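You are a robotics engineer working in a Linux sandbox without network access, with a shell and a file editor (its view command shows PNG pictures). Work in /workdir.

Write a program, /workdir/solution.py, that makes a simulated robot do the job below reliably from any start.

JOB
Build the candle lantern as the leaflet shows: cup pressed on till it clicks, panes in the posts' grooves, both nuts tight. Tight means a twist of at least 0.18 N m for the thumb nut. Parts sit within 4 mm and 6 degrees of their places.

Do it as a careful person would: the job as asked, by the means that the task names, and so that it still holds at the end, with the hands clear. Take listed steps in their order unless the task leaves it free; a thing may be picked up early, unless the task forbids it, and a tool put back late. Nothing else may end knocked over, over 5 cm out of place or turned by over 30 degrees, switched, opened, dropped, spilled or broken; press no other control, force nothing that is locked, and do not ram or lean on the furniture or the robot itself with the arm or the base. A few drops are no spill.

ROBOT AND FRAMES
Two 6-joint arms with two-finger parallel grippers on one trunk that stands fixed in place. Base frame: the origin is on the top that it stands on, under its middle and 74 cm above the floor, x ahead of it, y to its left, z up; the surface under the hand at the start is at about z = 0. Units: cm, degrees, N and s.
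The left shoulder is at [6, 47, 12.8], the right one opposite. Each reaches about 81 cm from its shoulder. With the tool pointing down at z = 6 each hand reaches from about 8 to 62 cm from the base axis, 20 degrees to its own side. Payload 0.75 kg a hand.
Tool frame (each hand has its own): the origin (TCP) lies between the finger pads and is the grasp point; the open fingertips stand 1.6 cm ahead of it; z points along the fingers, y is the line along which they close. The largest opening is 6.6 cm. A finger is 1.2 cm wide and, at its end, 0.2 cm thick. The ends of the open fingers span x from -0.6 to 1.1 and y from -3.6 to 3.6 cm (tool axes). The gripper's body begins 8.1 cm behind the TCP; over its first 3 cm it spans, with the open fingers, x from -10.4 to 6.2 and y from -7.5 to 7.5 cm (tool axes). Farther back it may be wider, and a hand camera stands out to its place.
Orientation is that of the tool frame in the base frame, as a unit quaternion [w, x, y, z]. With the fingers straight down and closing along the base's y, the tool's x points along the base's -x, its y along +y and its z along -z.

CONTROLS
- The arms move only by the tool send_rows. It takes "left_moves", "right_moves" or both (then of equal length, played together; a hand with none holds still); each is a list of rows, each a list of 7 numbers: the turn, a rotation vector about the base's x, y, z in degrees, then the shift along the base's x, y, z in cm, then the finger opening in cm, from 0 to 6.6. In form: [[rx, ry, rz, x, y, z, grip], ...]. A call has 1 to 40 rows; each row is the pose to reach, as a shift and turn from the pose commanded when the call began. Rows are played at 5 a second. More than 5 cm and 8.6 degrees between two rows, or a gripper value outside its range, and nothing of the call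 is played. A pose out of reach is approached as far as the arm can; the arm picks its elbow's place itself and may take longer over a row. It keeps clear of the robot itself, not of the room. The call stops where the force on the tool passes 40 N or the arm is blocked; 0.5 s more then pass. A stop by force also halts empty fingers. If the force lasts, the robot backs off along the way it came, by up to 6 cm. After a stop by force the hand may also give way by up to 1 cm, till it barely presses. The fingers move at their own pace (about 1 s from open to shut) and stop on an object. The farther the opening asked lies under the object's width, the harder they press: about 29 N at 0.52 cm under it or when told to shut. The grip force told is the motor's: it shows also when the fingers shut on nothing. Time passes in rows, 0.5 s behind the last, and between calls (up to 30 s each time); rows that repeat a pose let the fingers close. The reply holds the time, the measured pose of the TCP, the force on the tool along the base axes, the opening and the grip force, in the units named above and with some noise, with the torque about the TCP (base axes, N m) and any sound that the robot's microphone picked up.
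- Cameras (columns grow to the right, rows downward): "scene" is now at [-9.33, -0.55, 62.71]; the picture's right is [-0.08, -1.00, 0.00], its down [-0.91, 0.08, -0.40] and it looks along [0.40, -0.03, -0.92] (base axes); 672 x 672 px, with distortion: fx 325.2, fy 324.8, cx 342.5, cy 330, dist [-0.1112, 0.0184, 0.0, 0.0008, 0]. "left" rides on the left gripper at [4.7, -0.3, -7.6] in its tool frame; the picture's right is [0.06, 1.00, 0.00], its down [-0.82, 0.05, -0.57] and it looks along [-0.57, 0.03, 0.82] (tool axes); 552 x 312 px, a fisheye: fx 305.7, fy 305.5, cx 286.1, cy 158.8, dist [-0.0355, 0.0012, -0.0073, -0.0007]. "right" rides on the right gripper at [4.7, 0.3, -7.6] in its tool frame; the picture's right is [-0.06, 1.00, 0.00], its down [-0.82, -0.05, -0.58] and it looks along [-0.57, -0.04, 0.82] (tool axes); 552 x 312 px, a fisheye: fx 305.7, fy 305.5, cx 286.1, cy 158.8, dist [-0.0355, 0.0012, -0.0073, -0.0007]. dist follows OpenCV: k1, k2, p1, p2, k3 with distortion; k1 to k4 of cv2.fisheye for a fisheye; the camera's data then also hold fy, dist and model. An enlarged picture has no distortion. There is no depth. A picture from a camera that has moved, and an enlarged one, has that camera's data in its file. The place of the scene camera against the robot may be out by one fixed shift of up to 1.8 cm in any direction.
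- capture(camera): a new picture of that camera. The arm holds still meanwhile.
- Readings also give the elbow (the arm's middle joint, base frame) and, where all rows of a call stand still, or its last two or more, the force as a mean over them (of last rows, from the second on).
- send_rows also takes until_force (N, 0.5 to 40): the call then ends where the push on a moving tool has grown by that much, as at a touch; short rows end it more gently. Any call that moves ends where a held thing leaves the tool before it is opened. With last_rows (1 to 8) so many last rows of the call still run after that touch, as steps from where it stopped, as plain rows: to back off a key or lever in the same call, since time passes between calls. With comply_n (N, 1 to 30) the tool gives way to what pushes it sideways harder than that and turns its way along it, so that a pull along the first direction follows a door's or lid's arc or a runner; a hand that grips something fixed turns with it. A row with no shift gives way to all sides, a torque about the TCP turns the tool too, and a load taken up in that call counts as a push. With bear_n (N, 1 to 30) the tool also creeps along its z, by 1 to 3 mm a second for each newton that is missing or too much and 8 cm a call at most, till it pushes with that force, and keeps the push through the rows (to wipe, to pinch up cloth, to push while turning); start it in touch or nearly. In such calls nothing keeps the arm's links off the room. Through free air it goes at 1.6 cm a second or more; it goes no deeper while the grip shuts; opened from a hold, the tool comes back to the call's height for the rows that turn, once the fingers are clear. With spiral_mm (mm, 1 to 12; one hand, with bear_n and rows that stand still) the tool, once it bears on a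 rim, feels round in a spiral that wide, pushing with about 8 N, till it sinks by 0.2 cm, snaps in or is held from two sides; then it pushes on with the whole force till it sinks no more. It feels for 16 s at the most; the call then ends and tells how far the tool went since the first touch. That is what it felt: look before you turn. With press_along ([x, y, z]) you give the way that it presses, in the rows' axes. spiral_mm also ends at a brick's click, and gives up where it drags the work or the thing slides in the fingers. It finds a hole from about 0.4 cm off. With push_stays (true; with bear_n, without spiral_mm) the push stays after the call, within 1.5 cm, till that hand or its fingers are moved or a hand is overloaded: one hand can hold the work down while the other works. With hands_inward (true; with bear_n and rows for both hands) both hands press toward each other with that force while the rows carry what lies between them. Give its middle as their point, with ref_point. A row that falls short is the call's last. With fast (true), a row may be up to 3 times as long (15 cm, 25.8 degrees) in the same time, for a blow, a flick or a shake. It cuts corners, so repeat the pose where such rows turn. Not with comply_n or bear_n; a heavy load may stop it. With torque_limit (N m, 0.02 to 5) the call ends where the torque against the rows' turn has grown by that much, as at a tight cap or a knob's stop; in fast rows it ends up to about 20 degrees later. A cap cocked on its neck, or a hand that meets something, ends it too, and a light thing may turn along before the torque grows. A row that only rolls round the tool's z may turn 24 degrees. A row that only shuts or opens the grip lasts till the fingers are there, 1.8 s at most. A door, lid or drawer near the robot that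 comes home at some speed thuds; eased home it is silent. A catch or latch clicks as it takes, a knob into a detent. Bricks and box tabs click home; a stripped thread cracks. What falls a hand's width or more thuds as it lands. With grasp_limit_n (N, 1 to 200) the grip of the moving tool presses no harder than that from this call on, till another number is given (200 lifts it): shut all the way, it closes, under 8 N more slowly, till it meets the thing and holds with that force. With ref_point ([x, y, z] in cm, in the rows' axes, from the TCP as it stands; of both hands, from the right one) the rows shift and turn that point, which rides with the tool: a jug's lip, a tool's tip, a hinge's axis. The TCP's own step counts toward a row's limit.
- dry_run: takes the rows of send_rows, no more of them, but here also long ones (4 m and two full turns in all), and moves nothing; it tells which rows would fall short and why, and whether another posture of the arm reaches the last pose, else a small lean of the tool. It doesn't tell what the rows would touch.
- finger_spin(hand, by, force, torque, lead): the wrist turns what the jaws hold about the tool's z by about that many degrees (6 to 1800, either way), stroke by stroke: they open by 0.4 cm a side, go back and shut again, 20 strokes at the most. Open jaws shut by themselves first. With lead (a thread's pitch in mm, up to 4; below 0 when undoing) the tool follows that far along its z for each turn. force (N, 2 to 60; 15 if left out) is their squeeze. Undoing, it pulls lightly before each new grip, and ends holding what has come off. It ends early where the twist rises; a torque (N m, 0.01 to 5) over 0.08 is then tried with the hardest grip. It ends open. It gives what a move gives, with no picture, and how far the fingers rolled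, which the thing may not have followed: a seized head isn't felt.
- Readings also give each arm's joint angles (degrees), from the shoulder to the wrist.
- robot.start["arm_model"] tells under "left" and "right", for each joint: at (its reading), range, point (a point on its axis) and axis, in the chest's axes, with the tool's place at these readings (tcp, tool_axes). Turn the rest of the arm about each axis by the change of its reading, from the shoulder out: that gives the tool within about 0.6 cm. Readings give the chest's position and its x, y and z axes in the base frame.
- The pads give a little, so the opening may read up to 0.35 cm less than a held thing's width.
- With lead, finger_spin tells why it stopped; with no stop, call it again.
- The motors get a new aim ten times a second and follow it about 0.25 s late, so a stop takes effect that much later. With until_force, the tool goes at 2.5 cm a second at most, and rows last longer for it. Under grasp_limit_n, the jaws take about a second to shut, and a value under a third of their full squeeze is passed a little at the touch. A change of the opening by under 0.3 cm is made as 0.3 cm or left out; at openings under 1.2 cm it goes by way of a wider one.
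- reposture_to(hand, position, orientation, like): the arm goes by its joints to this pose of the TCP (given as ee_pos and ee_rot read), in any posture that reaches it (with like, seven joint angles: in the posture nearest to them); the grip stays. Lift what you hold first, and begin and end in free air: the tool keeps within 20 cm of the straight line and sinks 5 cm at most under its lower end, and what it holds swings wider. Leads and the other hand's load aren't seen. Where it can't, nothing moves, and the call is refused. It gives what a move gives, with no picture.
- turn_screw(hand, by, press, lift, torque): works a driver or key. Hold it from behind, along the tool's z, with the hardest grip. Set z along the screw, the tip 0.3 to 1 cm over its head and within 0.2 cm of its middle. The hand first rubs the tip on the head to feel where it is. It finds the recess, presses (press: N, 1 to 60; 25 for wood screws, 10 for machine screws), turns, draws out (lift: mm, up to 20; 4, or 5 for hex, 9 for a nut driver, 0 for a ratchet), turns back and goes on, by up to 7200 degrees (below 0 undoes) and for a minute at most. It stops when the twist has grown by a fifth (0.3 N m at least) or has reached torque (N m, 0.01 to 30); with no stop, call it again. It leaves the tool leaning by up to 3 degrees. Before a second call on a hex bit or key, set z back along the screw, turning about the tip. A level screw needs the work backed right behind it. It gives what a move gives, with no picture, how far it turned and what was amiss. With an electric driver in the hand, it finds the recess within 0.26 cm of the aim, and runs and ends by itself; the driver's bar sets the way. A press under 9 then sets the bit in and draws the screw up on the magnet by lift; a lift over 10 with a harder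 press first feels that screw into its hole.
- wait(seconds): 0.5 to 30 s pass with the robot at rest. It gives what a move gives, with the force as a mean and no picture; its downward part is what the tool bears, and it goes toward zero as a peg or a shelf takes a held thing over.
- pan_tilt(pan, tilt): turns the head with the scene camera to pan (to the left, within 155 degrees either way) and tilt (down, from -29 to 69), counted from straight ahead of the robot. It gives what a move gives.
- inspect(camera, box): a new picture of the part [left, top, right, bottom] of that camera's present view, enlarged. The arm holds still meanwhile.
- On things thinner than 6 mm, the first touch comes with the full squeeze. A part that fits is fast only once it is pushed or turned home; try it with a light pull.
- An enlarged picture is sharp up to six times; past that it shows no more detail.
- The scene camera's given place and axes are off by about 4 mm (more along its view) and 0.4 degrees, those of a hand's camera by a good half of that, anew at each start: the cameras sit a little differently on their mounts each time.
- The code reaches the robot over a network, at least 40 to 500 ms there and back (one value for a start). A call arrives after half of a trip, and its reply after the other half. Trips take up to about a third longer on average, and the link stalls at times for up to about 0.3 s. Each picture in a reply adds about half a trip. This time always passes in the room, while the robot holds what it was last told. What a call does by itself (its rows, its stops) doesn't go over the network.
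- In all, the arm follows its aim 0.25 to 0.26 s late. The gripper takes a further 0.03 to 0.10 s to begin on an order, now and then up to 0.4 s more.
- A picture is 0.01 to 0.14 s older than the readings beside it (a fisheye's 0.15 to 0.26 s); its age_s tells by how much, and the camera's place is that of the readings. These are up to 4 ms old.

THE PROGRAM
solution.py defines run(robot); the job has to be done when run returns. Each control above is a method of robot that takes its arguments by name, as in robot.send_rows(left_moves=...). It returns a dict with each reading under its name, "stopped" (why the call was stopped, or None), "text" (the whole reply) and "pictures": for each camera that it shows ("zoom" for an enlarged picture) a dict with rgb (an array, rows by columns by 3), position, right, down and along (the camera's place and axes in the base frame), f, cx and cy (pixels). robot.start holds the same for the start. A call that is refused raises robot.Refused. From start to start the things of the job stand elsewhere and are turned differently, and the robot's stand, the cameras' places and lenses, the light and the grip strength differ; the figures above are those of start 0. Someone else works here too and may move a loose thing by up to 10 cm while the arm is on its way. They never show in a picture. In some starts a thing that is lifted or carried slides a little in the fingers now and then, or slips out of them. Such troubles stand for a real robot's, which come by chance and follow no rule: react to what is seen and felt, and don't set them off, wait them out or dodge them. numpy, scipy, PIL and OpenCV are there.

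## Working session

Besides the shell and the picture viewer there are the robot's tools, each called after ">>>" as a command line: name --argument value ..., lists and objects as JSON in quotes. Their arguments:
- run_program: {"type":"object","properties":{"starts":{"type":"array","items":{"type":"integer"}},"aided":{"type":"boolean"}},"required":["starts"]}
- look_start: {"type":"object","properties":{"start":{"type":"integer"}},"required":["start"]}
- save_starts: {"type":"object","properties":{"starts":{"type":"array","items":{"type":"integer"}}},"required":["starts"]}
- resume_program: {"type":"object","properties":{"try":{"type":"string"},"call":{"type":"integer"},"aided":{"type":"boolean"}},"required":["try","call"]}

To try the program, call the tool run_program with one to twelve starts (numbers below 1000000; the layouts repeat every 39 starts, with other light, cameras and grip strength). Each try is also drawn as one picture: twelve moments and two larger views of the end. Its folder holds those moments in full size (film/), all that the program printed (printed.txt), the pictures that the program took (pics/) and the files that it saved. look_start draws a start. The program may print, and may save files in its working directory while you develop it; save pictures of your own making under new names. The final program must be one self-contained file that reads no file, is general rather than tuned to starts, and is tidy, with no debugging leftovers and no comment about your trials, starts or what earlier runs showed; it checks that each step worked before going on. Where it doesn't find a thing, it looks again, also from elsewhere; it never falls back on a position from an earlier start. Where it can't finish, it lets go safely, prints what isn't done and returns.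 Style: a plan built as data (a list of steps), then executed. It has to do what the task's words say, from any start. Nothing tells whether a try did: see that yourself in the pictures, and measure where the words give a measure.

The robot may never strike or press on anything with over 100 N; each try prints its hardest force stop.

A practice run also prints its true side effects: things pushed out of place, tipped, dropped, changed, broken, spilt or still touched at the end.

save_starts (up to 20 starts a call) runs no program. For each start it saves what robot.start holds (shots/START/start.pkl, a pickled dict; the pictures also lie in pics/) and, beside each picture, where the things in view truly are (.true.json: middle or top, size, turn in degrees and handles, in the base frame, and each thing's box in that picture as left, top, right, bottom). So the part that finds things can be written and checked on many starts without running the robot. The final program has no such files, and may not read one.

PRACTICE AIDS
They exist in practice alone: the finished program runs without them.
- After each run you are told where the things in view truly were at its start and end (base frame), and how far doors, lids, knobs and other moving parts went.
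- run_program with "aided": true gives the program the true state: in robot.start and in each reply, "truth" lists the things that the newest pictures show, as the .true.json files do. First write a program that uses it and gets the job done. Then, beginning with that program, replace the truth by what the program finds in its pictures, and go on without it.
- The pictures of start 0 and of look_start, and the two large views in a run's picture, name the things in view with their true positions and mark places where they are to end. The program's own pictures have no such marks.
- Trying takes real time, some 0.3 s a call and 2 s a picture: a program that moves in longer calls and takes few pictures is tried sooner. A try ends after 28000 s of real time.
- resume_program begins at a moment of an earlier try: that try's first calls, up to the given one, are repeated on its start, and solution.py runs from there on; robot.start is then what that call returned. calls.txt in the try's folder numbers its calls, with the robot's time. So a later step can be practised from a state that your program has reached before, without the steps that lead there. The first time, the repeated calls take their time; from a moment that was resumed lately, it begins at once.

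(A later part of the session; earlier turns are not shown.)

```bash
cd /workdir; for s in 123 127; do echo "=== $s"; grep -n -B6 -A14 "STOPPED" runs/039_start$s/log.txt | cut -c1-220 | head -50; done; grep -H STOPPED runs/039_start*/log.txt | grep -v "torque\|twist" | cut -c1-200
```

```text
=== 123
164-[306 484s] look l OK base 0.77/323 cup 0.73/134 candle 0.78/77 post 0.71/292 | hand [ 0.   -0.    0.01  0.   -0.02 -0.01] | base [ 0. -0. -0.  0.  0.  0.] 0.8s
165-[311 490s] look r OK base 0.78/324 cup 0.77/109 candle 0.79/79 post 0.76/313 | hand [ 0.01  0.01 -0.02  0.03  0.01  0.04] | base [-0. -0.  0.  0.  0. -0.] 0.8s
166-[322 514s] look - OK base 0.80/270 cup 0.72/102 candle 0.72/52 post 0.79/220 | hand  | base [-0.02 -0.05  0.   -0.    0.   -0.7 ] 0.5s
167-[322 514s] WAY pane 2 right 3.5
168-[325 523s] look r OK pane 0.96/57 pane r 0.66/74 | hand [-0.   -0.01 -0.06 -0.08  0.02  0.  ] | pane [-0.    0.01  0.   -0.76 -0.15 -0.1 ] | pane rack [-0.01  0.14  0.    0.   -0.    0.01] 0.1s
169-[327 525s] look r OK pane 0.78/73 pane r 0.40/68 | hand [ 0.01  0.01 -0.    0.03 -0.    0.01] | pane [-0.    0.    0.01 -0.07 -0.15  0.2 ] | pane rack [-0.01 -0.01  0.   -0.   -0.   -0.01] 0.2s
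170:[333 541s] STOPPED stopped in row 30 (right hand): the held thing left the tool; the commanded pose is now the measured one
171-[333 541s] EXTRA ['heard: thud', 'stopped in row 30 (right hand): the held thing left the tool; the commanded pose is now the measured one'] ["right joints allow a turn about the tool's z of", 'heard', 'stopped in ro
172-[333 541s] PRINT slide pane 1 in: a move was cut short
173-[337 549s] still frame 0.96 1.0 [ 0.02 -0.  ]
174-[337 549s] still base 0.73 1.0 [-0.01  0.01]
175-[337 549s] still post rack 0.89 1.0 [0.01 0.03]
176-[337 549s] still pane rack 0.64 1.0 [-0.04 -0.21]
177-[337 549s] still hood 0.77 1.0 [ 0.02 -0.03]
178-[337 549s] still strap 0.86 1.0 [-0.02  0.08]
179-[337 549s] still nut 0.94 1.0 [0.01 0.01]
180-[337 549s] still nut 0.94 1.0 [-0.01  0.  ]
181-[337 549s] pane 0 0.81 0.54 [56.25 64.95] -148.0
182-[337 549s] pane 0 0.81 0.53 [ 52.16 -65.16] 158.0
183-[337 549s] pane 0 0.81 0.43 [ 72.14 -27.13] 162.0
184-[338 549s]    close pane 0 0.32 [56.34 65.22]
=== 127
122-[166 315s] ===== put post 2 in  cpu 19 rss 202 09:26
123-[166 315s] WAY post 3 left 1.0
124-[168 320s] look l OK post 0.76/92 post r 0.79/45 | hand [ 0.   -0.    0.01  0.   -0.01  0.  ] | post [-0.01 -0.   -0.   -0.04  0.2   0.07] | post rack [-0.05 -0.01 -0.    0.    0.   -0.01] 0.1s
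125-[168 320s] grooves [37.82 34.68 28.41 31.53] 0.10372641217107104
126-[171 325s] look l OK post 0.79/119 post r 0.72/46 | hand [-0.02  0.   -0.02 -0.    0.04 -0.01] | post [ 0.   -0.    0.01 -0.1  -0.1   0.01] | post rack [ 0.02 -0.    0.    0.    0.    0.  ] 0.1s
127-[171 325s] grooves [52.26 46.71 38.49 44.07] 0.12313647224482054
128:[178 342s] STOPPED stopped in row 6 (left hand): the held thing left the tool; the commanded pose is now the measured one
129-[178 342s] EXTRA ['stopped in row 6 (left hand): the held thing left the tool; the commanded pose is now the measured one'] ["left joints allow a turn about the tool's z of", 'stopped in row 6 (left hand)']
130-[178 342s] PRINT put post 2 in: a move was cut short
131-[182 349s] still frame 0.97 1.0 [-0.03  0.01]
132-[182 349s] still base 0.8 1.0 [ 0.   -0.01]
133-[182 349s] still post rack 0.74 1.0 [-0.    0.01]
134-[182 349s] still pane rack 0.67 1.0 [-0.07 -0.11]
135-[182 349s] still hood 0.9 1.0 [ 0.02 -0.02]
136-[182 349s] still strap 0.67 1.0 [-0.07  0.05]
137-[182 349s] still nut 0.92 1.0 [-0.  0.]
138-[182 349s] still nut 0.93 1.0 [-0.03 -0.06]
139-[182 349s] post 0 0.97 0.46 [52.15 28.82] 42.0
140-[182 349s] post 0 0.95 0.44 [51.74 28.85] 24.0
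141-[182 349s] post 0 0.95 0.53 [ 69.58 -61.97] -65.0
142-[182 349s] post 0 0.95 0.43 [ 67.3  -62.69] -108.0
runs/039_start118/log.txt:[183 282s] STOPPED stopped in row 9 (left hand): the held thing left the tool; the commanded pose is now the measured one
runs/039_start118/log.txt:[704 1058s] STOPPED stopped in row 7 (right hand): the held thing left the tool; the commanded pose is now the measured one
runs/039_start123/log.txt:[333 541s] STOPPED stopped in row 30 (right hand): the held thing left the tool; the commanded pose is now the measured one
runs/039_start127/log.txt:[178 342s] STOPPED stopped in row 6 (left hand): the held thing left the tool; the commanded pose is now the measured one
runs/039_start131/log.txt:[67 149s] STOPPED stopped in row 6 (left hand): the held thing left the tool; the commanded pose is now the measured one
runs/039_start131/log.txt:[90 189s] STOPPED stopped in row 5 (left hand): the held thing left the tool; the commanded pose is now the measured one
runs/039_start133/log.txt:[905 1618s] STOPPED stopped in row 11 (right hand): the held thing left the tool; the commanded pose is now the measured one
```

```bash
cd /workdir; awk '/put the top frame on/{f=1} f' runs/039_start138/log.txt | cut -c1-250 | head -70
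```

```text
[630 972s] ===== put the top frame on  cpu 80 rss 219 09:46
[630 972s] WAY top frame left 1.2
[633 984s] look l OK frame 0.96/200 | hand [ 0.   -0.    0.01  0.01 -0.06  0.  ] | frame [ 0.06 -0.   -0.   -0.    0.   -0.18] 0.1s
[638 990s] look l OK frame 0.95/208 | hand [ 0.   -0.    0.01 -0.05 -0.01 -0.  ] | frame [ 0.   -0.   -0.    0.    0.   -0.03] 0.1s
[648 1007s] INHAND frame sunk 0.67 [ 0.05  0.    0.67  0.38 -0.04 -0.09] 0.74 2
[651 1010s] look l OK frame 0.73/294 base 0.15/134 cup 0.10/24 candle 0.09/6 | hand [-0.01 -0.01 -0.02 -0.02  0.05 -0.07] | frame [-0.   -0.    0.06  0.3  -1.   -0.1 ] | base [-0.01  0.15 -0.   -0.    0.    0.13] 0.9s
[654 1013s] look l OK frame 0.74/293 base 0.15/136 cup 0.07/23 candle 0.20/13 | hand [ 0.03  0.02 -0.01 -0.02 -0.01 -0.01] | frame [ 0.    0.    0.   -0.16  0.13 -0.01] | base [-0.01  0.01 -0.   -0.    0.    0.03] 1.0s
[657 1018s] entry 3.8000000000000007 0.43518168253524436 [ 0.1  -0.08  3.79 -0.59 -0.02  0.06]
[661 1021s] look l OK frame 0.75/293 base 0.15/132 cup 0.10/20 candle 0.11/12 | hand [-0.02 -0.01 -0.01 -0.03 -0.03 -0.  ] | frame [-0.01 -0.01 -0.    0.17 -0.32  0.01] | base [ 0.01  0.01 -0.    0.    0.    0.02] 1.0s
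[665 1028s] entry 3.8000000000000007 0.4236959326290908 [ 0.04  0.02  3.77 -0.69 -0.23 -0.16]
[669 1031s] look l OK frame 0.76/293 base 0.14/135 cup 0.12/21 candle 0.20/11 | hand [ 0.02 -0.   -0.01  0.02 -0.02  0.03] | frame [ 0.01  0.    0.02  0.16 -0.29  0.02] | base [-0.01  0.    0.    0.    0.   -0.01] 1.0s
[674 1040s] entry 3.8000000000000007 0.44115721117997 [ 0.   -0.09  3.79 -0.44 -0.02 -0.09]
[678 1043s] look l OK frame 0.78/293 base 0.15/133 cup 0.13/23 candle 0.16/10 | hand [-0.01  0.   -0.01  0.02 -0.02 -0.01] | frame [-0.   -0.   -0.01  0.13 -0.21  0.02] | base [ 0.   -0.01  0.    0.    0.    0.02] 0.9s
[682 1050s] entry 3.8000000000000007 0.41582712330729166 [-0.15  0.04  3.77 -0.51 -0.09  0.15]
[686 1053s] look l OK frame 0.79/293 base 0.16/132 cup 0.09/23 candle 0.16/10 | hand [-0.01 -0.   -0.01  0.01 -0.03 -0.01] | frame [-0.   -0.   -0.01  0.14 -0.2  -0.01] | base [0.02 0.   0.   0.   0.   0.  ] 0.9s
[691 1061s] entry 3.8000000000000007 0.4233918862845947 [-0.16  0.    3.77 -0.71 -0.23 -0.3 ]
[696 1065s] look l OK frame 0.81/293 base 0.15/135 cup 0.09/20 candle 0.13/12 | hand [ 0.01 -0.01  0.01  0.02 -0.04 -0.  ] | frame [-0.    0.    0.01  0.22 -0.24  0.01] | base [-0.    0.01 -0.    0.    0.    0.  ] 1.2s
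[702 1075s] entry 3.8000000000000007 0.09953556432985877 [ 0.1  -0.06  3.45 -0.17 -0.26  0.32]
[707 1079s] look l OK frame 0.61/294 base 0.16/131 cup 0.07/21 candle 0.20/12 | hand [ 0.08  0.02  0.03 -0.03  0.02  0.04] | frame [-0.03 -0.03  0.22 -0.67  0.6   0.01] | base [ 0.01  0.   -0.   -0.    0.    0.01] 1.2s
[710 1085s] entry 1.5 2.4532090817566754 [ 0.08 -0.12  3.5  -0.54  0.    0.01]
[719 1095s] look l FAIL frame 0.24/321 base 0.13/137 cup 0.09/19 candle 0.18/24 | hand [0. 0. 0. 0. 0. 0.] | frame [0. 0. 0. 0. 0. 0.] | base [0. 0. 0. 0. 0. 0.] 1.2s
[719 1095s] PRINT put the top frame on: the frame or the lantern is not where it should be
[723 1102s] still base 0.65 0.24 [0.22 0.69]
[723 1102s] still post rack 0.0 0.0 [0. 0.]
[723 1102s] still pane rack 0.88 0.63 [ 0.04 -0.03]
[723 1102s] still hood 0.68 0.41 [0.03 0.  ]
[723 1102s] still strap 0.82 0.33 [-0.1   0.01]
[723 1102s] still nut 0.9 1.0 [-0. -0.]
[723 1102s] still nut 0.95 1.0 [-0.01  0.  ]
[726 1105s] INHAND frame sunk -0.63 [-0.09 -0.05 -1.15 -1.82 -1.49  0.49] 0.59 14
[729 1108s] look l OK frame 0.62/279 base 0.32/144 cup 0.51/36 candle 0.27/2 | hand [ 0.    0.03 -0.03  0.05 -0.07  0.03] | frame [-0.01 -0.02 -0.01 -0.05 -0.18  0.19] | base [ 0.14  0.59  0.   -0.   -0.   -1.06] 1.1s
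[732 1111s] look l OK frame 0.58/299 base 0.40/139 cup 0.56/17 candle 0.36/16 | hand [-0.    0.02  0.    0.04 -0.03 -0.03] | frame [ 0.   -0.    0.01  0.07 -0.09 -0.03] | base [ 0.04  0.03 -0.   -0.   -0.   -0.22] 1.2s
[733 1114s] entry 3.8000000000000007 0.07662896913631556 [-0.06 -0.01  3.43  0.45 -0.07 -0.06]
[743 1126s] look l FAIL frame 0.32/298 base 0.42/134 cup 0.58/14 candle 0.40/21 | hand [0. 0. 0. 0. 0. 0.] | frame [0. 0. 0. 0. 0. 0.] | base [0. 0. 0. 0. 0. 0.] 1.1s
[743 1126s] PRINT put the top frame on: the frame or the lantern is not where it should be
[747 1133s] still base 0.66 0.31 [0.04 0.05]
[747 1133s] still post rack 0.0 0.0 [0. 0.]
[747 1133s] still pane rack 0.79 0.63 [ 0.04 -0.03]
[747 1133s] still hood 0.73 0.57 [0.03 0.  ]
[747 1133s] still strap 0.83 0.48 [-0.11  0.01]
[747 1133s] still nut 0.9 1.0 [-0. -0.]
[747 1133s] still nut 0.95 1.0 [-0.01  0.  ]
[750 1135s] INHAND frame sunk -0.91 [-0.12 -0.01 -0.44 -1.77 -0.86  0.71] 0.52 14
[753 1138s] look l OK frame 0.54/270 base 0.82/146 cup 0.43/21 candle 0.43/10 | hand [ 0.01  0.05  0.02  0.05  0.12 -0.01] | frame [ 0.    0.   -0.02  0.1  -0.31 -0.07] | base [ 0.09  0.05 -0.   -0.   -0.   -1.28] 1.1s
[756 1141s] look l OK frame 0.53/274 base 0.82/150 cup 0.50/18 candle 0.39/14 | hand [0.   0.   0.04 0.01 0.05 0.  ] | frame [-0.   -0.01  0.   -0.02  0.02  0.02] | base [ 0.01  0.   -0.    0.    0.   -0.02] 1.1s
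[760 1148s] entry 3.8000000000000007 -0.15272460163931356 [ 0.03 -0.02  3.2  -0.2   0.32  0.04]
[768 1157s] look l FAIL frame 0.20/291 base 0.83/137 cup 0.45/14 candle 0.51/19 | hand [0. 0. 0. 0. 0. 0.] | frame [0. 0. 0. 0. 0. 0.] | base [0. 0. 0. 0. 0. 0.] 1.1s
[768 1157s] PRINT put the top frame on: the frame or the lantern is not where it should be
[772 1164s] still base 0.67 0.32 [-0.04 -0.  ]
[772 1164s] still post rack 0.0 0.0 [0. 0.]
[772 1164s] still pane rack 0.77 0.62 [ 0.04 -0.02]
[772 1164s] still hood 0.75 0.53 [0.02 0.01]
[772 1164s] still strap 0.84 0.4 [-0.11  0.01]
[772 1164s] still nut 0.9 1.0 [-0. -0.]
[772 1164s] still nut 0.96 1.0 [-0.01  0.  ]
[775 1171s] INHAND frame sunk -0.90 [ 0.1   0.07 -0.19 -1.71 -6.7  -0.95] 0.53 14
[785 1188s] WAY top frame left 1.2
[787 1190s] look l FAIL frame 0.24/183 | hand [0. 0. 0. 0. 0. 0.] | frame [0. 0. 0. 0. 0. 0.] 0.2s
[787 1190s] PRINT put the top frame on: the frame is not where it was
[791 1197s] still frame 0.84 1.0 [-0.32 -0.29]
[791 1197s] still base 0.66 1.0 [-0.02  0.01]
[791 1197s] still post rack 0.89 1.0 [-0.03  0.01]
[791 1197s] still pane rack 0.86 1.0 [ 0.03 -0.02]
[791 1197s] still hood 0.88 1.0 [0.05 0.02]
[791 1197s] still strap 0.84 1.0 [-0.14 -0.08]
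[791 1197s] still nut 0.9 1.0 [-0. -0.]
[791 1197s] still nut 0.95 1.0 [-0.01  0.  ]
[791 1197s] WAY top frame left 1.2
[793 1202s] look l FAIL frame 0.29/187 | hand [0. 0. 0. 0. 0. 0.] | frame [0. 0. 0. 0. 0. 0.] 0.2s
[793 1202s] PRINT put the top frame on: the frame is not where it was
```

```bash
cd /workdir; show(){ awk -v a=$2 -v b=$3 '$1>=a && $1<=b' runs/$1/raw.txt | cut -c1-170; }; echo 118; show 039_start118 180 184; show 039_start118 701 705; echo 123; show 039_start123 330 335; echo 127; show 039_start127 176 179; echo 131; show 039_start131 65 68; show 039_start131 88 91; echo 133; show 039_start133 903 906; echo 100; show 038_start100 148 151; grep -h "INHAND" runs/039_start*/log.txt | awk '{s=$6+0; if (s>0.35||s<-0.35) print}' | cut -c1-120 | wc -l; grep "INHAND" runs/039_start*/log.txt | awk '{s=$6+0; if (s>0.35||s<-0.35) print}' | cut -c10-140
```

```text
118
180 276.4 send_rows 4 l [47.46, 33.95, 13.11] 4.2 0.1 [10.0, -2.9, 1.6] [0.05, 0.21, 0.02] 4.18 1798795585
181 277.8 send_rows 4 l [47.5, 33.94, 13.29] 4.2 0.0 [-7.8, 2.8, -2.5] [0.04, -0.27, 0.0] 4.18 1798795586
182 279.2 send_rows 4 l [47.52, 33.94, 13.31] 2.1 33.5 [-1.0, 0.3, -0.2] [-0.03, -0.11, -0.01] 0.0 1798795587
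183 282.4 send_rows 9 l [47.68, 33.86, 17.1] 0.87 32.9 [-0.7, -0.2, -0.6] [0.05, -0.13, -0.02] 0.0 1798795592
184 283.8 send_rows 4 l [48.11, 33.7, 16.99] 1.88 0.0 [11.3, -3.4, 2.7] [0.04, 0.27, -0.02] 1.87 1798795593
701 1053.3 send_rows 4 r [48.15, -37.55, 2.13] 4.48 0.1 [9.7, 3.2, -3.3] [-0.09, 0.12, 0.03] 4.54 1798796957
702 1054.7 send_rows 4 r [48.15, -37.63, 2.1] 4.48 0.1 [12.3, 2.5, -3.1] [-0.11, 0.24, 0.01] 4.54 1798796957
703 1056.1 send_rows 4 r [48.16, -37.66, 2.11] 2.41 32.8 [-0.1, -1.3, -0.1] [0.07, 0.06, -0.02] 0.0 1798796959
704 1058.4 send_rows 7 r [48.15, -37.63, 4.55] 0.0 26.3 [0.3, 0.9, 0.7] [-0.07, 0.03, 0.01] 0.0 1798796961
705 1059.8 send_rows 4 l [26.72, 46.89, 39.07] 6.61 0.0 [-2.3, -0.4, -3.5] [-0.01, 0.17, 0.04] 6.6 1798796962
123
330 530.2 send_rows 4 r [35.48, -34.05, 10.83] 1.26 0.0 [-0.1, -0.9, 3.6] [-0.01, 0.21, -0.01] 1.25 1798795922
331 531.6 send_rows 4 r [35.47, -34.05, 10.82] 0.21 32.9 [2.8, 1.4, 0.1] [-0.03, 0.01, 0.03] 0.0 1798795923
332 533.9 send_rows 9 r [35.44, -34.04, 14.37] 0.21 33.1 [1.9, 0.4, -5.9] [0.0, -0.22, 0.01] 0.0 1798795926
333 541.0 send_rows 31 r [17.76, -5.28, 32.17] 0.0 22.9 [2.9, 7.8, 6.2] [-0.19, 0.17, 0.04] 0.0 1798795938
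334 542.4 send_rows 4 l [26.79, 47.02, 38.97] 4.05 0.1 [-2.2, -0.1, -2.7] [0.0, 0.11, 0.0] 4.04 1798795940
335 543.7 send_rows 4 r [17.76, -5.2, 32.33] 1.01 0.1 [-2.3, -9.7, -8.1] [0.22, -0.06, 0.02] 1.0 1798795941
127
176 335.1 send_rows 4 l [47.51, 29.8, 13.36] 2.13 26.1 [-1.1, 0.2, -1.3] [0.15, 0.11, 0.02] 0.0 1798795618
177 337.7 send_rows 9 l [47.64, 29.78, 17.09] 2.13 26.0 [1.2, -1.0, -5.5] [-0.12, -0.19, 0.0] 0.0 1798795621
178 341.6 send_rows 28 l [45.68, 33.57, 26.17] 0.0 13.5 [-0.5, 0.1, 0.5] [0.08, 0.02, 0.02] 0.0 1798795627
179 343.3 send_rows 4 l [46.18, 33.45, 25.63] 0.99 0.0 [12.8, -4.6, 6.5] [0.06, 0.27, -0.02] 1.0 1798795628
131
65 143.8 send_rows 4 l [10.02, 16.53, 2.91] 2.83 32.9 [-0.5, 0.0, -0.3] [-0.06, -0.06, -0.05] 0.0 1798795320
66 146.2 send_rows 7 l [10.16, 16.61, 5.23] 2.83 33.0 [0.6, -1.5, -8.3] [-0.27, 0.02, 0.05] 0.0 1798795325
67 148.9 send_rows 22 l [16.81, 11.85, 15.25] 0.0 25.4 [-0.7, 3.0, -2.0] [-0.21, -0.07, 0.0] 0.0 1798795328
68 150.7 send_rows 4 l [16.99, 11.25, 14.85] 1.0 0.0 [-0.5, 4.4, 0.8] [-0.01, 0.05, 0.01] 1.0 1798795329
88 184.4 send_rows 4 l [12.13, 14.51, 2.92] 2.83 33.4 [1.1, -1.7, 0.1] [-0.09, 0.09, 0.06] 0.0 1798795380
89 186.7 send_rows 7 l [12.08, 14.53, 5.2] 2.83 33.2 [-0.1, -2.2, -8.2] [-0.29, -0.1, -0.02] 0.0 1798795384
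90 189.2 send_rows 15 l [18.98, 11.27, 8.37] 0.0 25.9 [-0.5, 1.5, -1.4] [-0.18, -0.18, -0.02] 0.0 1798795388
91 190.9 send_rows 4 l [18.97, 11.2, 8.42] 1.0 0.1 [-3.3, 7.3, -0.7] [-0.22, -0.17, -0.03] 1.0 1798795389
133
903 1610.8 send_rows 4 r [24.74, -9.45, 18.8] 3.42 0.1 [5.6, 11.0, 2.7] [-0.24, -0.01, 0.01] 3.4 1798797890
904 1612.9 send_rows 7 r [24.64, -9.63, 18.77] 3.42 0.0 [-0.2, 1.0, -3.9] [0.17, -0.21, -0.01] 3.4 1798797891
905 1618.1 send_rows 12 r [25.52, -10.15, 18.77] 0.0 25.7 [0.9, 1.0, 2.6] [0.08, -0.01, -0.01] 0.0 1798797905
906 1619.6 send_rows 4 r [25.59, -9.88, 18.45] 3.4 0.0 [6.2, 11.5, 2.4] [-0.26, 0.03, 0.02] 3.4 1798797907
100
148 286.6 send_rows 4 r [14.66, -16.79, 2.92] 2.8 33.0 [0.4, 1.9, 0.4] [-0.04, -0.11, 0.02] 0.0 1798787896
149 288.7 send_rows 7 r [14.6, -16.87, 5.28] 2.8 33.5 [0.7, 1.9, -7.5] [0.22, 0.0, -0.07] 0.0 1798787899
150 291.3 send_rows 26 r [15.63, -15.62, 6.9] 0.0 24.5 [-0.7, -2.2, -0.8] [0.19, -0.15, 0.05] 0.0 1798787902
151 292.8 send_rows 4 r [15.59, -15.5, 6.91] 1.01 0.1 [-1.9, -5.5, 1.6] [-0.16, 0.16, -0.03] 1.0 1798787903
18
start123/log.txt:[145 234s] INHAND post sunk 0.40 [-0.02 -0.04  0.37  0.2   0.56  0.43] 0.64 18
start127/log.txt:[201 389s] INHAND post sunk 0.47 [ 0.15  0.01  0.24 -0.    0.92 -0.13] 0.71 6
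start128/log.txt:[340 570s] INHAND pane sunk -0.54 [-0.25  0.   -0.41 -0.03  0.71 -0.16] 0.78 5
start131/log.txt:[307 600s] INHAND post sunk 1.38 [ 0.02  0.01  1.39  0.11  0.11 -0.26] 0.78 6
start131/log.txt:[530 1019s] INHAND pane sunk 0.78 [-0.03 -0.04  0.72  0.14  0.62 -0.09] 0.72 5
start132/log.txt:[378 668s] INHAND pane sunk -0.37 [-0.11 -0.04 -0.22  0.12  0.18  0.1 ] 0.81 5
start132/log.txt:[431 751s] INHAND pane sunk 1.66 [ 0.08  0.04  1.66 -0.25  0.19  0.13] 0.64 17
start132/log.txt:[546 928s] INHAND pane sunk 0.44 [-0.15 -0.02  0.55  0.13  0.26 -0.09] 0.71 5
start134/log.txt:[224 374s] INHAND post sunk 1.84 [-0.08  0.05  1.83 -0.23  0.16  0.16] 0.73 6
start134/log.txt:[255 419s] INHAND post sunk 0.43 [-0.05  0.05  0.49 -0.23  0.6  -0.22] 0.69 6
start134/log.txt:[607 935s] INHAND frame sunk 0.78 [-0.04  0.06 -0.21 -1.77 -0.53  0.27] 0.72 2
start134/log.txt:[610 940s] INHAND frame sunk 0.77 [ 0.01  0.01 -0.08 -0.88  0.07  0.16] 0.86 2
start138/log.txt:[238 386s] INHAND post sunk 1.33 [ 0.28 -0.06  1.33  0.44  0.48 -0.34] 0.62 18
start138/log.txt:[422 679s] INHAND pane sunk 0.54 [-0.05  0.    0.52 -0.16  0.61  0.16] 0.79 5
start138/log.txt:[648 1007s] INHAND frame sunk 0.67 [ 0.05  0.    0.67  0.38 -0.04 -0.09] 0.74 2
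start138/log.txt:[726 1105s] INHAND frame sunk -0.63 [-0.09 -0.05 -1.15 -1.82 -1.49  0.49] 0.59 14
start138/log.txt:[750 1135s] INHAND frame sunk -0.91 [-0.12 -0.01 -0.44 -1.77 -0.86  0.71] 0.52 14
start138/log.txt:[775 1171s] INHAND frame sunk -0.90 [ 0.1   0.07 -0.19 -1.71 -6.7  -0.95] 0.53 14
```

View /workdir/runs/039_start123/film.png

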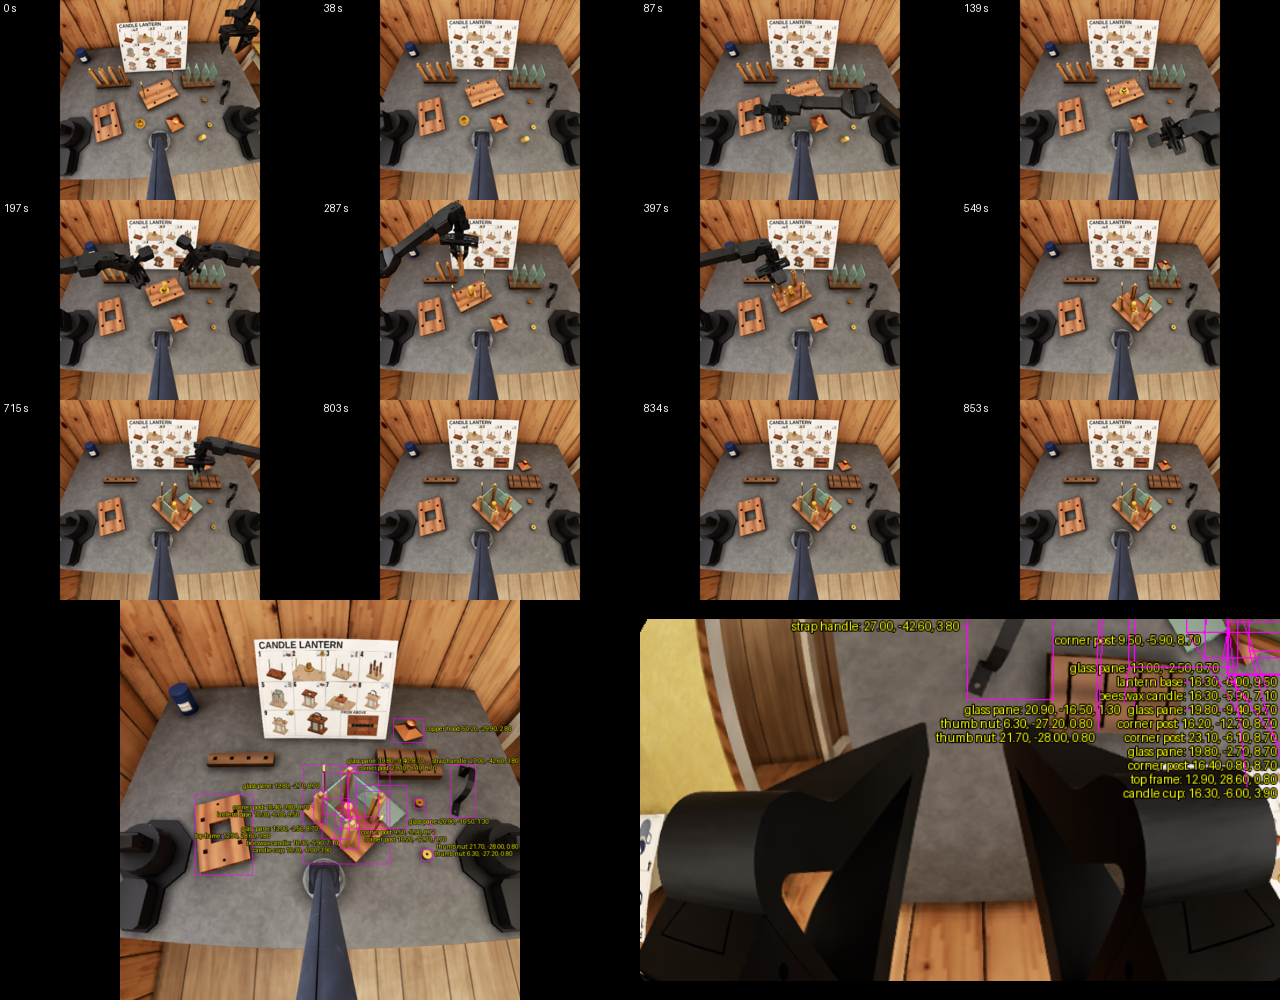

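```bash
cd /workdir; cat > tr.py <<'E'
"""tr.py RUN first last name...: truth lines"""
import sys,json
run,a,b,*names=sys.argv[1:]
last=None
for l in open(f'/workdir/runs/{run}/truth.txt'):
    n,T=json.loads(l)
    if int(a)<=n<=int(b):
        s=' | '.join('%s %s y%s t%s z%s'%(t[0].split()[-1],t[1],t[2],t[3],t[4]) for t in T if any(k in t[0] for k in names))
        if s!=last: print(n,s)
        last=s
E
python tr.py 039_start138 636 790 frame base; python tr.py 039_start127 179 186 post; python tr.py 039_start123 334 340 pane; grep -n "look l.*frame\|entry\|INHAND frame\|PRINT" runs/039_start134/log.txt | awk '/frame/||f{f=1;print}' | sed -n 1,60p | cut -c1-210 | grep -v "^[0-9]*:\[[0-4]" | head -36
```

```text
638 base [16.2, -6.3, 9.5] y-136.0 t0 z[0.0, 19.0] | frame [10.4, 24.4, 0.8] y3.0 t0 z[0.0, 1.6]
647 base [16.2, -6.3, 9.5] y-136.0 t0 z[0.0, 19.0] | frame [16.2, -6.9, 20.0] y-136.0 t4 z[18.7, 21.4]
650 base [16.5, -5.4, 9.5] y-138.0 t0 z[0.0, 19.0] | frame [15.9, -6.3, 21.6] y-137.0 t1 z[20.6, 22.6]
653 base [16.5, -5.4, 9.5] y-138.0 t0 z[0.0, 19.0] | frame [16.3, -6.4, 19.9] y-136.0 t1 z[19.0, 20.8]
660 base [16.5, -5.4, 9.5] y-138.0 t0 z[0.0, 19.0] | frame [16.0, -6.3, 20.1] y-136.0 t1 z[19.2, 21.0]
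668 base [16.5, -5.4, 9.5] y-138.0 t0 z[0.0, 19.0] | frame [16.1, -6.2, 20.3] y-136.0 t0 z[19.5, 21.1]
669 base [16.5, -5.4, 9.5] y-138.0 t0 z[0.0, 19.0] | frame [16.1, -6.2, 20.3] y-136.0 t0 z[19.4, 21.1]
677 base [16.5, -5.4, 9.5] y-138.0 t0 z[0.0, 19.0] | frame [16.1, -6.3, 20.3] y-136.0 t0 z[19.5, 21.2]
685 base [16.5, -5.4, 9.5] y-138.0 t0 z[0.0, 19.0] | frame [16.0, -6.3, 20.4] y-136.0 t0 z[19.6, 21.3]
686 base [16.5, -5.4, 9.5] y-138.0 t0 z[0.0, 19.0] | frame [16.0, -6.3, 20.5] y-136.0 t0 z[19.6, 21.3]
695 base [16.5, -5.4, 9.5] y-138.0 t0 z[0.0, 19.0] | frame [16.1, -6.2, 20.0] y-136.0 t0 z[19.2, 20.9]
706 base [16.5, -5.4, 9.5] y-138.0 t0 z[0.0, 19.0] | frame [16.2, -6.2, 19.8] y-136.0 t1 z[18.9, 20.8]
718 base [16.5, -5.4, 9.5] y-138.0 t0 z[0.0, 19.0] | frame [16.0, -6.0, 19.9] y-136.0 t14 z[17.4, 22.4]
723 base [16.5, -5.4, 9.5] y-138.0 t0 z[0.0, 19.0] | frame [16.2, -6.3, 21.8] y-135.0 t4 z[20.5, 23.1]
725 base [16.5, -5.4, 9.5] y-138.0 t0 z[0.0, 19.0] | frame [15.9, -6.2, 23.4] y-136.0 t6 z[21.7, 25.2]
728 base [16.5, -5.4, 9.5] y-138.0 t0 z[0.0, 19.0] | frame [16.4, -6.1, 22.1] y-135.0 t4 z[20.8, 23.4]
729 base [16.5, -5.4, 9.5] y-138.0 t0 z[0.0, 19.0] | frame [16.4, -6.1, 22.1] y-135.0 t4 z[20.7, 23.4]
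731 base [16.5, -5.4, 9.5] y-138.0 t0 z[0.0, 19.0] | frame [16.2, -5.5, 20.3] y-137.0 t3 z[19.0, 21.6]
742 base [16.5, -5.4, 9.5] y-138.0 t0 z[0.0, 19.0] | frame [16.2, -5.4, 19.8] y-137.0 t11 z[17.6, 21.9]
747 base [16.5, -5.4, 9.5] y-138.0 t0 z[0.0, 19.0] | frame [16.4, -5.5, 23.7] y-137.0 t11 z[21.5, 25.9]
749 base [16.5, -5.4, 9.5] y-138.0 t0 z[0.0, 19.0] | frame [16.5, -5.6, 24.3] y-137.0 t11 z[22.2, 26.4]
752 base [16.5, -5.4, 9.5] y-138.0 t0 z[0.0, 19.0] | frame [16.4, -5.5, 22.1] y-136.0 t9 z[20.0, 24.2]
755 base [16.5, -5.4, 9.5] y-138.0 t0 z[0.0, 19.0] | frame [16.4, -5.4, 21.2] y-137.0 t9 z[19.2, 23.2]
767 base [16.5, -5.4, 9.5] y-138.0 t0 z[0.0, 19.0] | frame [16.6, -5.4, 19.2] y-138.0 t10 z[16.7, 21.8]
772 base [16.5, -5.4, 9.5] y-138.0 t0 z[0.0, 19.0] | frame [16.6, -5.5, 23.4] y-137.0 t10 z[20.7, 26.1]
774 base [16.5, -5.4, 9.5] y-138.0 t0 z[0.0, 19.0] | frame [10.0, 25.7, 7.6] y3.0 t9 z[4.9, 10.2]
787 base [16.5, -5.4, 9.5] y-138.0 t0 z[0.0, 19.0] | frame [10.3, 24.3, 0.8] y3.0 t0 z[0.0, 1.6]
182 post [32.9, 2.7, 8.7] y108.0 t0 z[0.7, 16.7] | post [50.7, 29.9, 8.8] y0.0 t25 z[1.0, 16.5] | post [47.5, 24.2, 8.5] y-90.0 t0 z[0.5, 16.5] | post [47.5, 18.6, 8.5] y180.0 t0 z[0.5, 16.5]
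337 pane [35.5, -19.4, 7.0] y0.0 t1 z[0.5, 13.4] | pane [35.5, -24.4, 7.0] y0.0 t1 z[0.5, 13.4] | pane [35.5, -29.6, 7.0] y0.0 t1 z[0.5, 13.4] | pane [20.9, -16.5, 1.3] y130.0 t89 z[0.0, 2.6]
95:[76 130s] entry 0.7 -0.06975702033578868 [-0.12  0.02  0.18 -0.06  0.35  0.07]
229:[520 817s] entry 14.5 -0.020819640190467226 [ 0.02  0.   14.03 -0.22  0.16 -0.28]
231:[527 826s] entry 13.0 0.045071458646116724 [-0.   -0.05 12.6  -0.27  0.19  0.02]
237:[553 867s] look l OK frame 0.93/200 | hand [-0.    0.   -0.02 -0.01  0.06 -0.  ] | frame [ 0.   -0.01  0.    0.   -0.   -0.  ] 0.1s
238:[555 869s] look l OK frame 0.93/214 | hand [0.01 0.   0.01 0.02 0.05 0.  ] | frame [-0.03 -0.01 -0.   -0.   -0.   -0.03] 0.1s
239:[565 884s] INHAND frame sunk 0.30 [-0.06  0.    0.36 -0.02  0.26 -0.24] 0.79 2
240:[568 887s] look l OK frame 0.73/284 base 0.84/173 cup 0.42/46 candle 0.55/17 | hand [-0.   -0.06  0.02 -0.08 -0.07 -0.02] | frame [ 0.03  0.05 -0.61  3.26 -2.55  0.22] | base [-0.36 -0.38 -0.   -0.   -0.   
241:[571 890s] look l OK frame 0.81/287 base 0.58/89 cup 0.15/21 candle 0.13/10 | hand [ 0.02  0.02  0.04  0.04 -0.04 -0.02] | frame [-0.    0.   -0.01  0.56 -0.35  0.07] | base [ 0.02 -0.   -0.   -0.   -0.   -
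242:[575 897s] entry 3.8000000000000007 0.5546808281831872 [-0.18 -0.12  3.9  -0.56 -0.42 -0.63]
243:[580 902s] look l OK frame 0.80/304 base 0.46/109 cup 0.16/27 candle 0.13/11 | hand [-0.02 -0.    0.01  0.01  0.   -0.02] | frame [-0.01 -0.    0.02 -0.04  0.13 -0.03] | base [ 0.02  0.01 -0.    0.    0.   
244:[586 911s] entry 3.8000000000000007 -0.053762393494487526 [ 0.04 -0.02  3.3  -0.43 -0.07  0.07]
245:[591 915s] look l OK frame 0.49/313 base 0.48/109 cup 0.17/23 candle 0.16/14 | hand [-0.01  0.06  0.02 -0.01 -0.05  0.05] | frame [-0.03 -0.02  0.08 -0.02 -0.04  0.05] | base [-0.01 -0.01 -0.   -0.   -0.   
246:[594 920s] entry 1.5 2.3415879753343987 [-0.01  0.05  3.39 -0.58 -0.09 -0.08]
247:[600 926s] look l FAIL frame 0.34/315 base 0.47/109 cup 0.16/21 candle 0.08/18 | hand [0. 0. 0. 0. 0. 0.] | frame [0. 0. 0. 0. 0. 0.] | base [0. 0. 0. 0. 0. 0.] 0.9s
248:[600 926s] PRINT put the top frame on: the frame or the lantern is not where it should be
256:[607 935s] INHAND frame sunk 0.78 [-0.04  0.06 -0.21 -1.77 -0.53  0.27] 0.72 2
257:[610 940s] INHAND frame sunk 0.77 [ 0.01  0.01 -0.08 -0.88  0.07  0.16] 0.86 2
258:[627 965s] INHAND frame sunk -0.05 [ 0.02 -0.01 -0.    0.54  1.2  -0.16] 0.73 2
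259:[630 967s] look l OK frame 0.79/242 base 0.48/112 cup 0.17/29 candle 0.29/17 | hand [-0.03 -0.05 -0.01  0.04 -0.03 -0.03] | frame [ 0.    0.   -0.01 -0.31 -0.    0.02] | base [-0.15 -0.15 -0.   -0.   -0.   
260:[633 970s] look l OK frame 0.80/258 base 0.48/110 cup 0.18/28 candle 0.19/18 | hand [ 0.01  0.   -0.01  0.03  0.01 -0.03] | frame [ 0.    0.    0.01 -0.08  0.19 -0.03] | base [ 0.    0.   -0.   -0.   -0.   
261:[636 975s] entry 3.8000000000000007 0.5678261925316122 [-0.02 -0.04  3.92 -0.79 -0.01  0.  ]
262:[640 978s] look l OK frame 0.77/264 base 0.48/110 cup 0.19/27 candle 0.30/17 | hand [-0.01 -0.01  0.   -0.01 -0.02  0.  ] | frame [ 0.   -0.    0.01  0.34 -0.46 -0.  ] | base [ 0.   -0.   -0.   -0.   -0.   
263:[643 984s] entry 3.8000000000000007 0.4538508057554118 [ 0.09  0.06  3.8  -0.43 -0.23  0.39]
264:[647 986s] look l OK frame 0.61/275 base 0.49/111 cup 0.18/26 candle 0.26/17 | hand [ 0.01  0.02  0.02 -0.02  0.    0.  ] | frame [-0.02 -0.01 -0.01 -0.08 -0.   -0.04] | base [-0.01 -0.01 -0.   -0.   -0.   
265:[651 993s] entry 3.8000000000000007 0.45670440166730586 [-0.07 -0.06  3.81 -0.69  0.2  -0.  ]
266:[655 996s] look l OK frame 0.66/255 base 0.47/112 cup 0.19/28 candle 0.26/14 | hand [ 0.01  0.    0.01 -0.   -0.03 -0.01] | frame [-0.01 -0.01 -0.02  0.15 -0.2  -0.01] | base [-0.01 -0.01 -0.   -0.   -0.   
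267:[659 1003s] entry 3.8000000000000007 0.4785737463637538 [-0.04  0.15  3.83 -0.75 -0.13 -0.28]
268:[664 1007s] look l OK frame 0.62/282 base 0.48/109 cup 0.20/26 candle 0.20/15 | hand [ 0.   -0.   -0.01  0.02  0.   -0.  ] | frame [ 0.    0.    0.01  0.1  -0.15  0.  ] | base [-0.02 -0.02 -0.   -0.   -0.  
269:[668 1014s] entry 3.8000000000000007 0.4713134163064723 [-0.14 -0.03  3.82 -0.45  0.07 -0.29]
270:[672 1017s] look l OK frame 0.64/273 base 0.48/110 cup 0.18/28 candle 0.24/13 | hand [ 0.01  0.01 -0.   -0.   -0.01  0.  ] | frame [ 0.    0.    0.    0.04 -0.1  -0.01] | base [ 0.  0. -0. -0. -0.  0.] 0.9s
271:[677 1025s] entry 3.8000000000000007 0.492264940001899 [ 0.01  0.2   3.84 -0.83  0.14  0.1 ]
272:[681 1028s] look l OK frame 0.65/273 base 0.48/111 cup 0.20/26 candle 0.28/14 | hand [ 0.01 -0.01 -0.   -0.01 -0.02  0.  ] | frame [ 0.    0.    0.01  0.18 -0.26 -0.02] | base [-0.01 -0.01 -0.   -0.   -0.  
273:[686 1036s] entry 3.8000000000000007 0.4921182202777459 [-0.08 -0.12  3.84 -0.76 -0.09 -0.17]
274:[689 1038s] look l OK frame 0.66/273 base 0.48/110 cup 0.19/28 candle 0.17/13 | hand [ 0.    0.02 -0.01 -0.01  0.    0.  ] | frame [ 0.    0.    0.01  0.05 -0.14  0.  ] | base [ 0.  0. -0. -0. -0.  0.] 1.3s
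275:[694 1046s] entry 3.8000000000000007 0.4925561910995633 [-0.03  0.15  3.84 -0.63 -0.16 -0.17]
276:[695 1048s] PRINT put the top frame on: the frame does not go in
```

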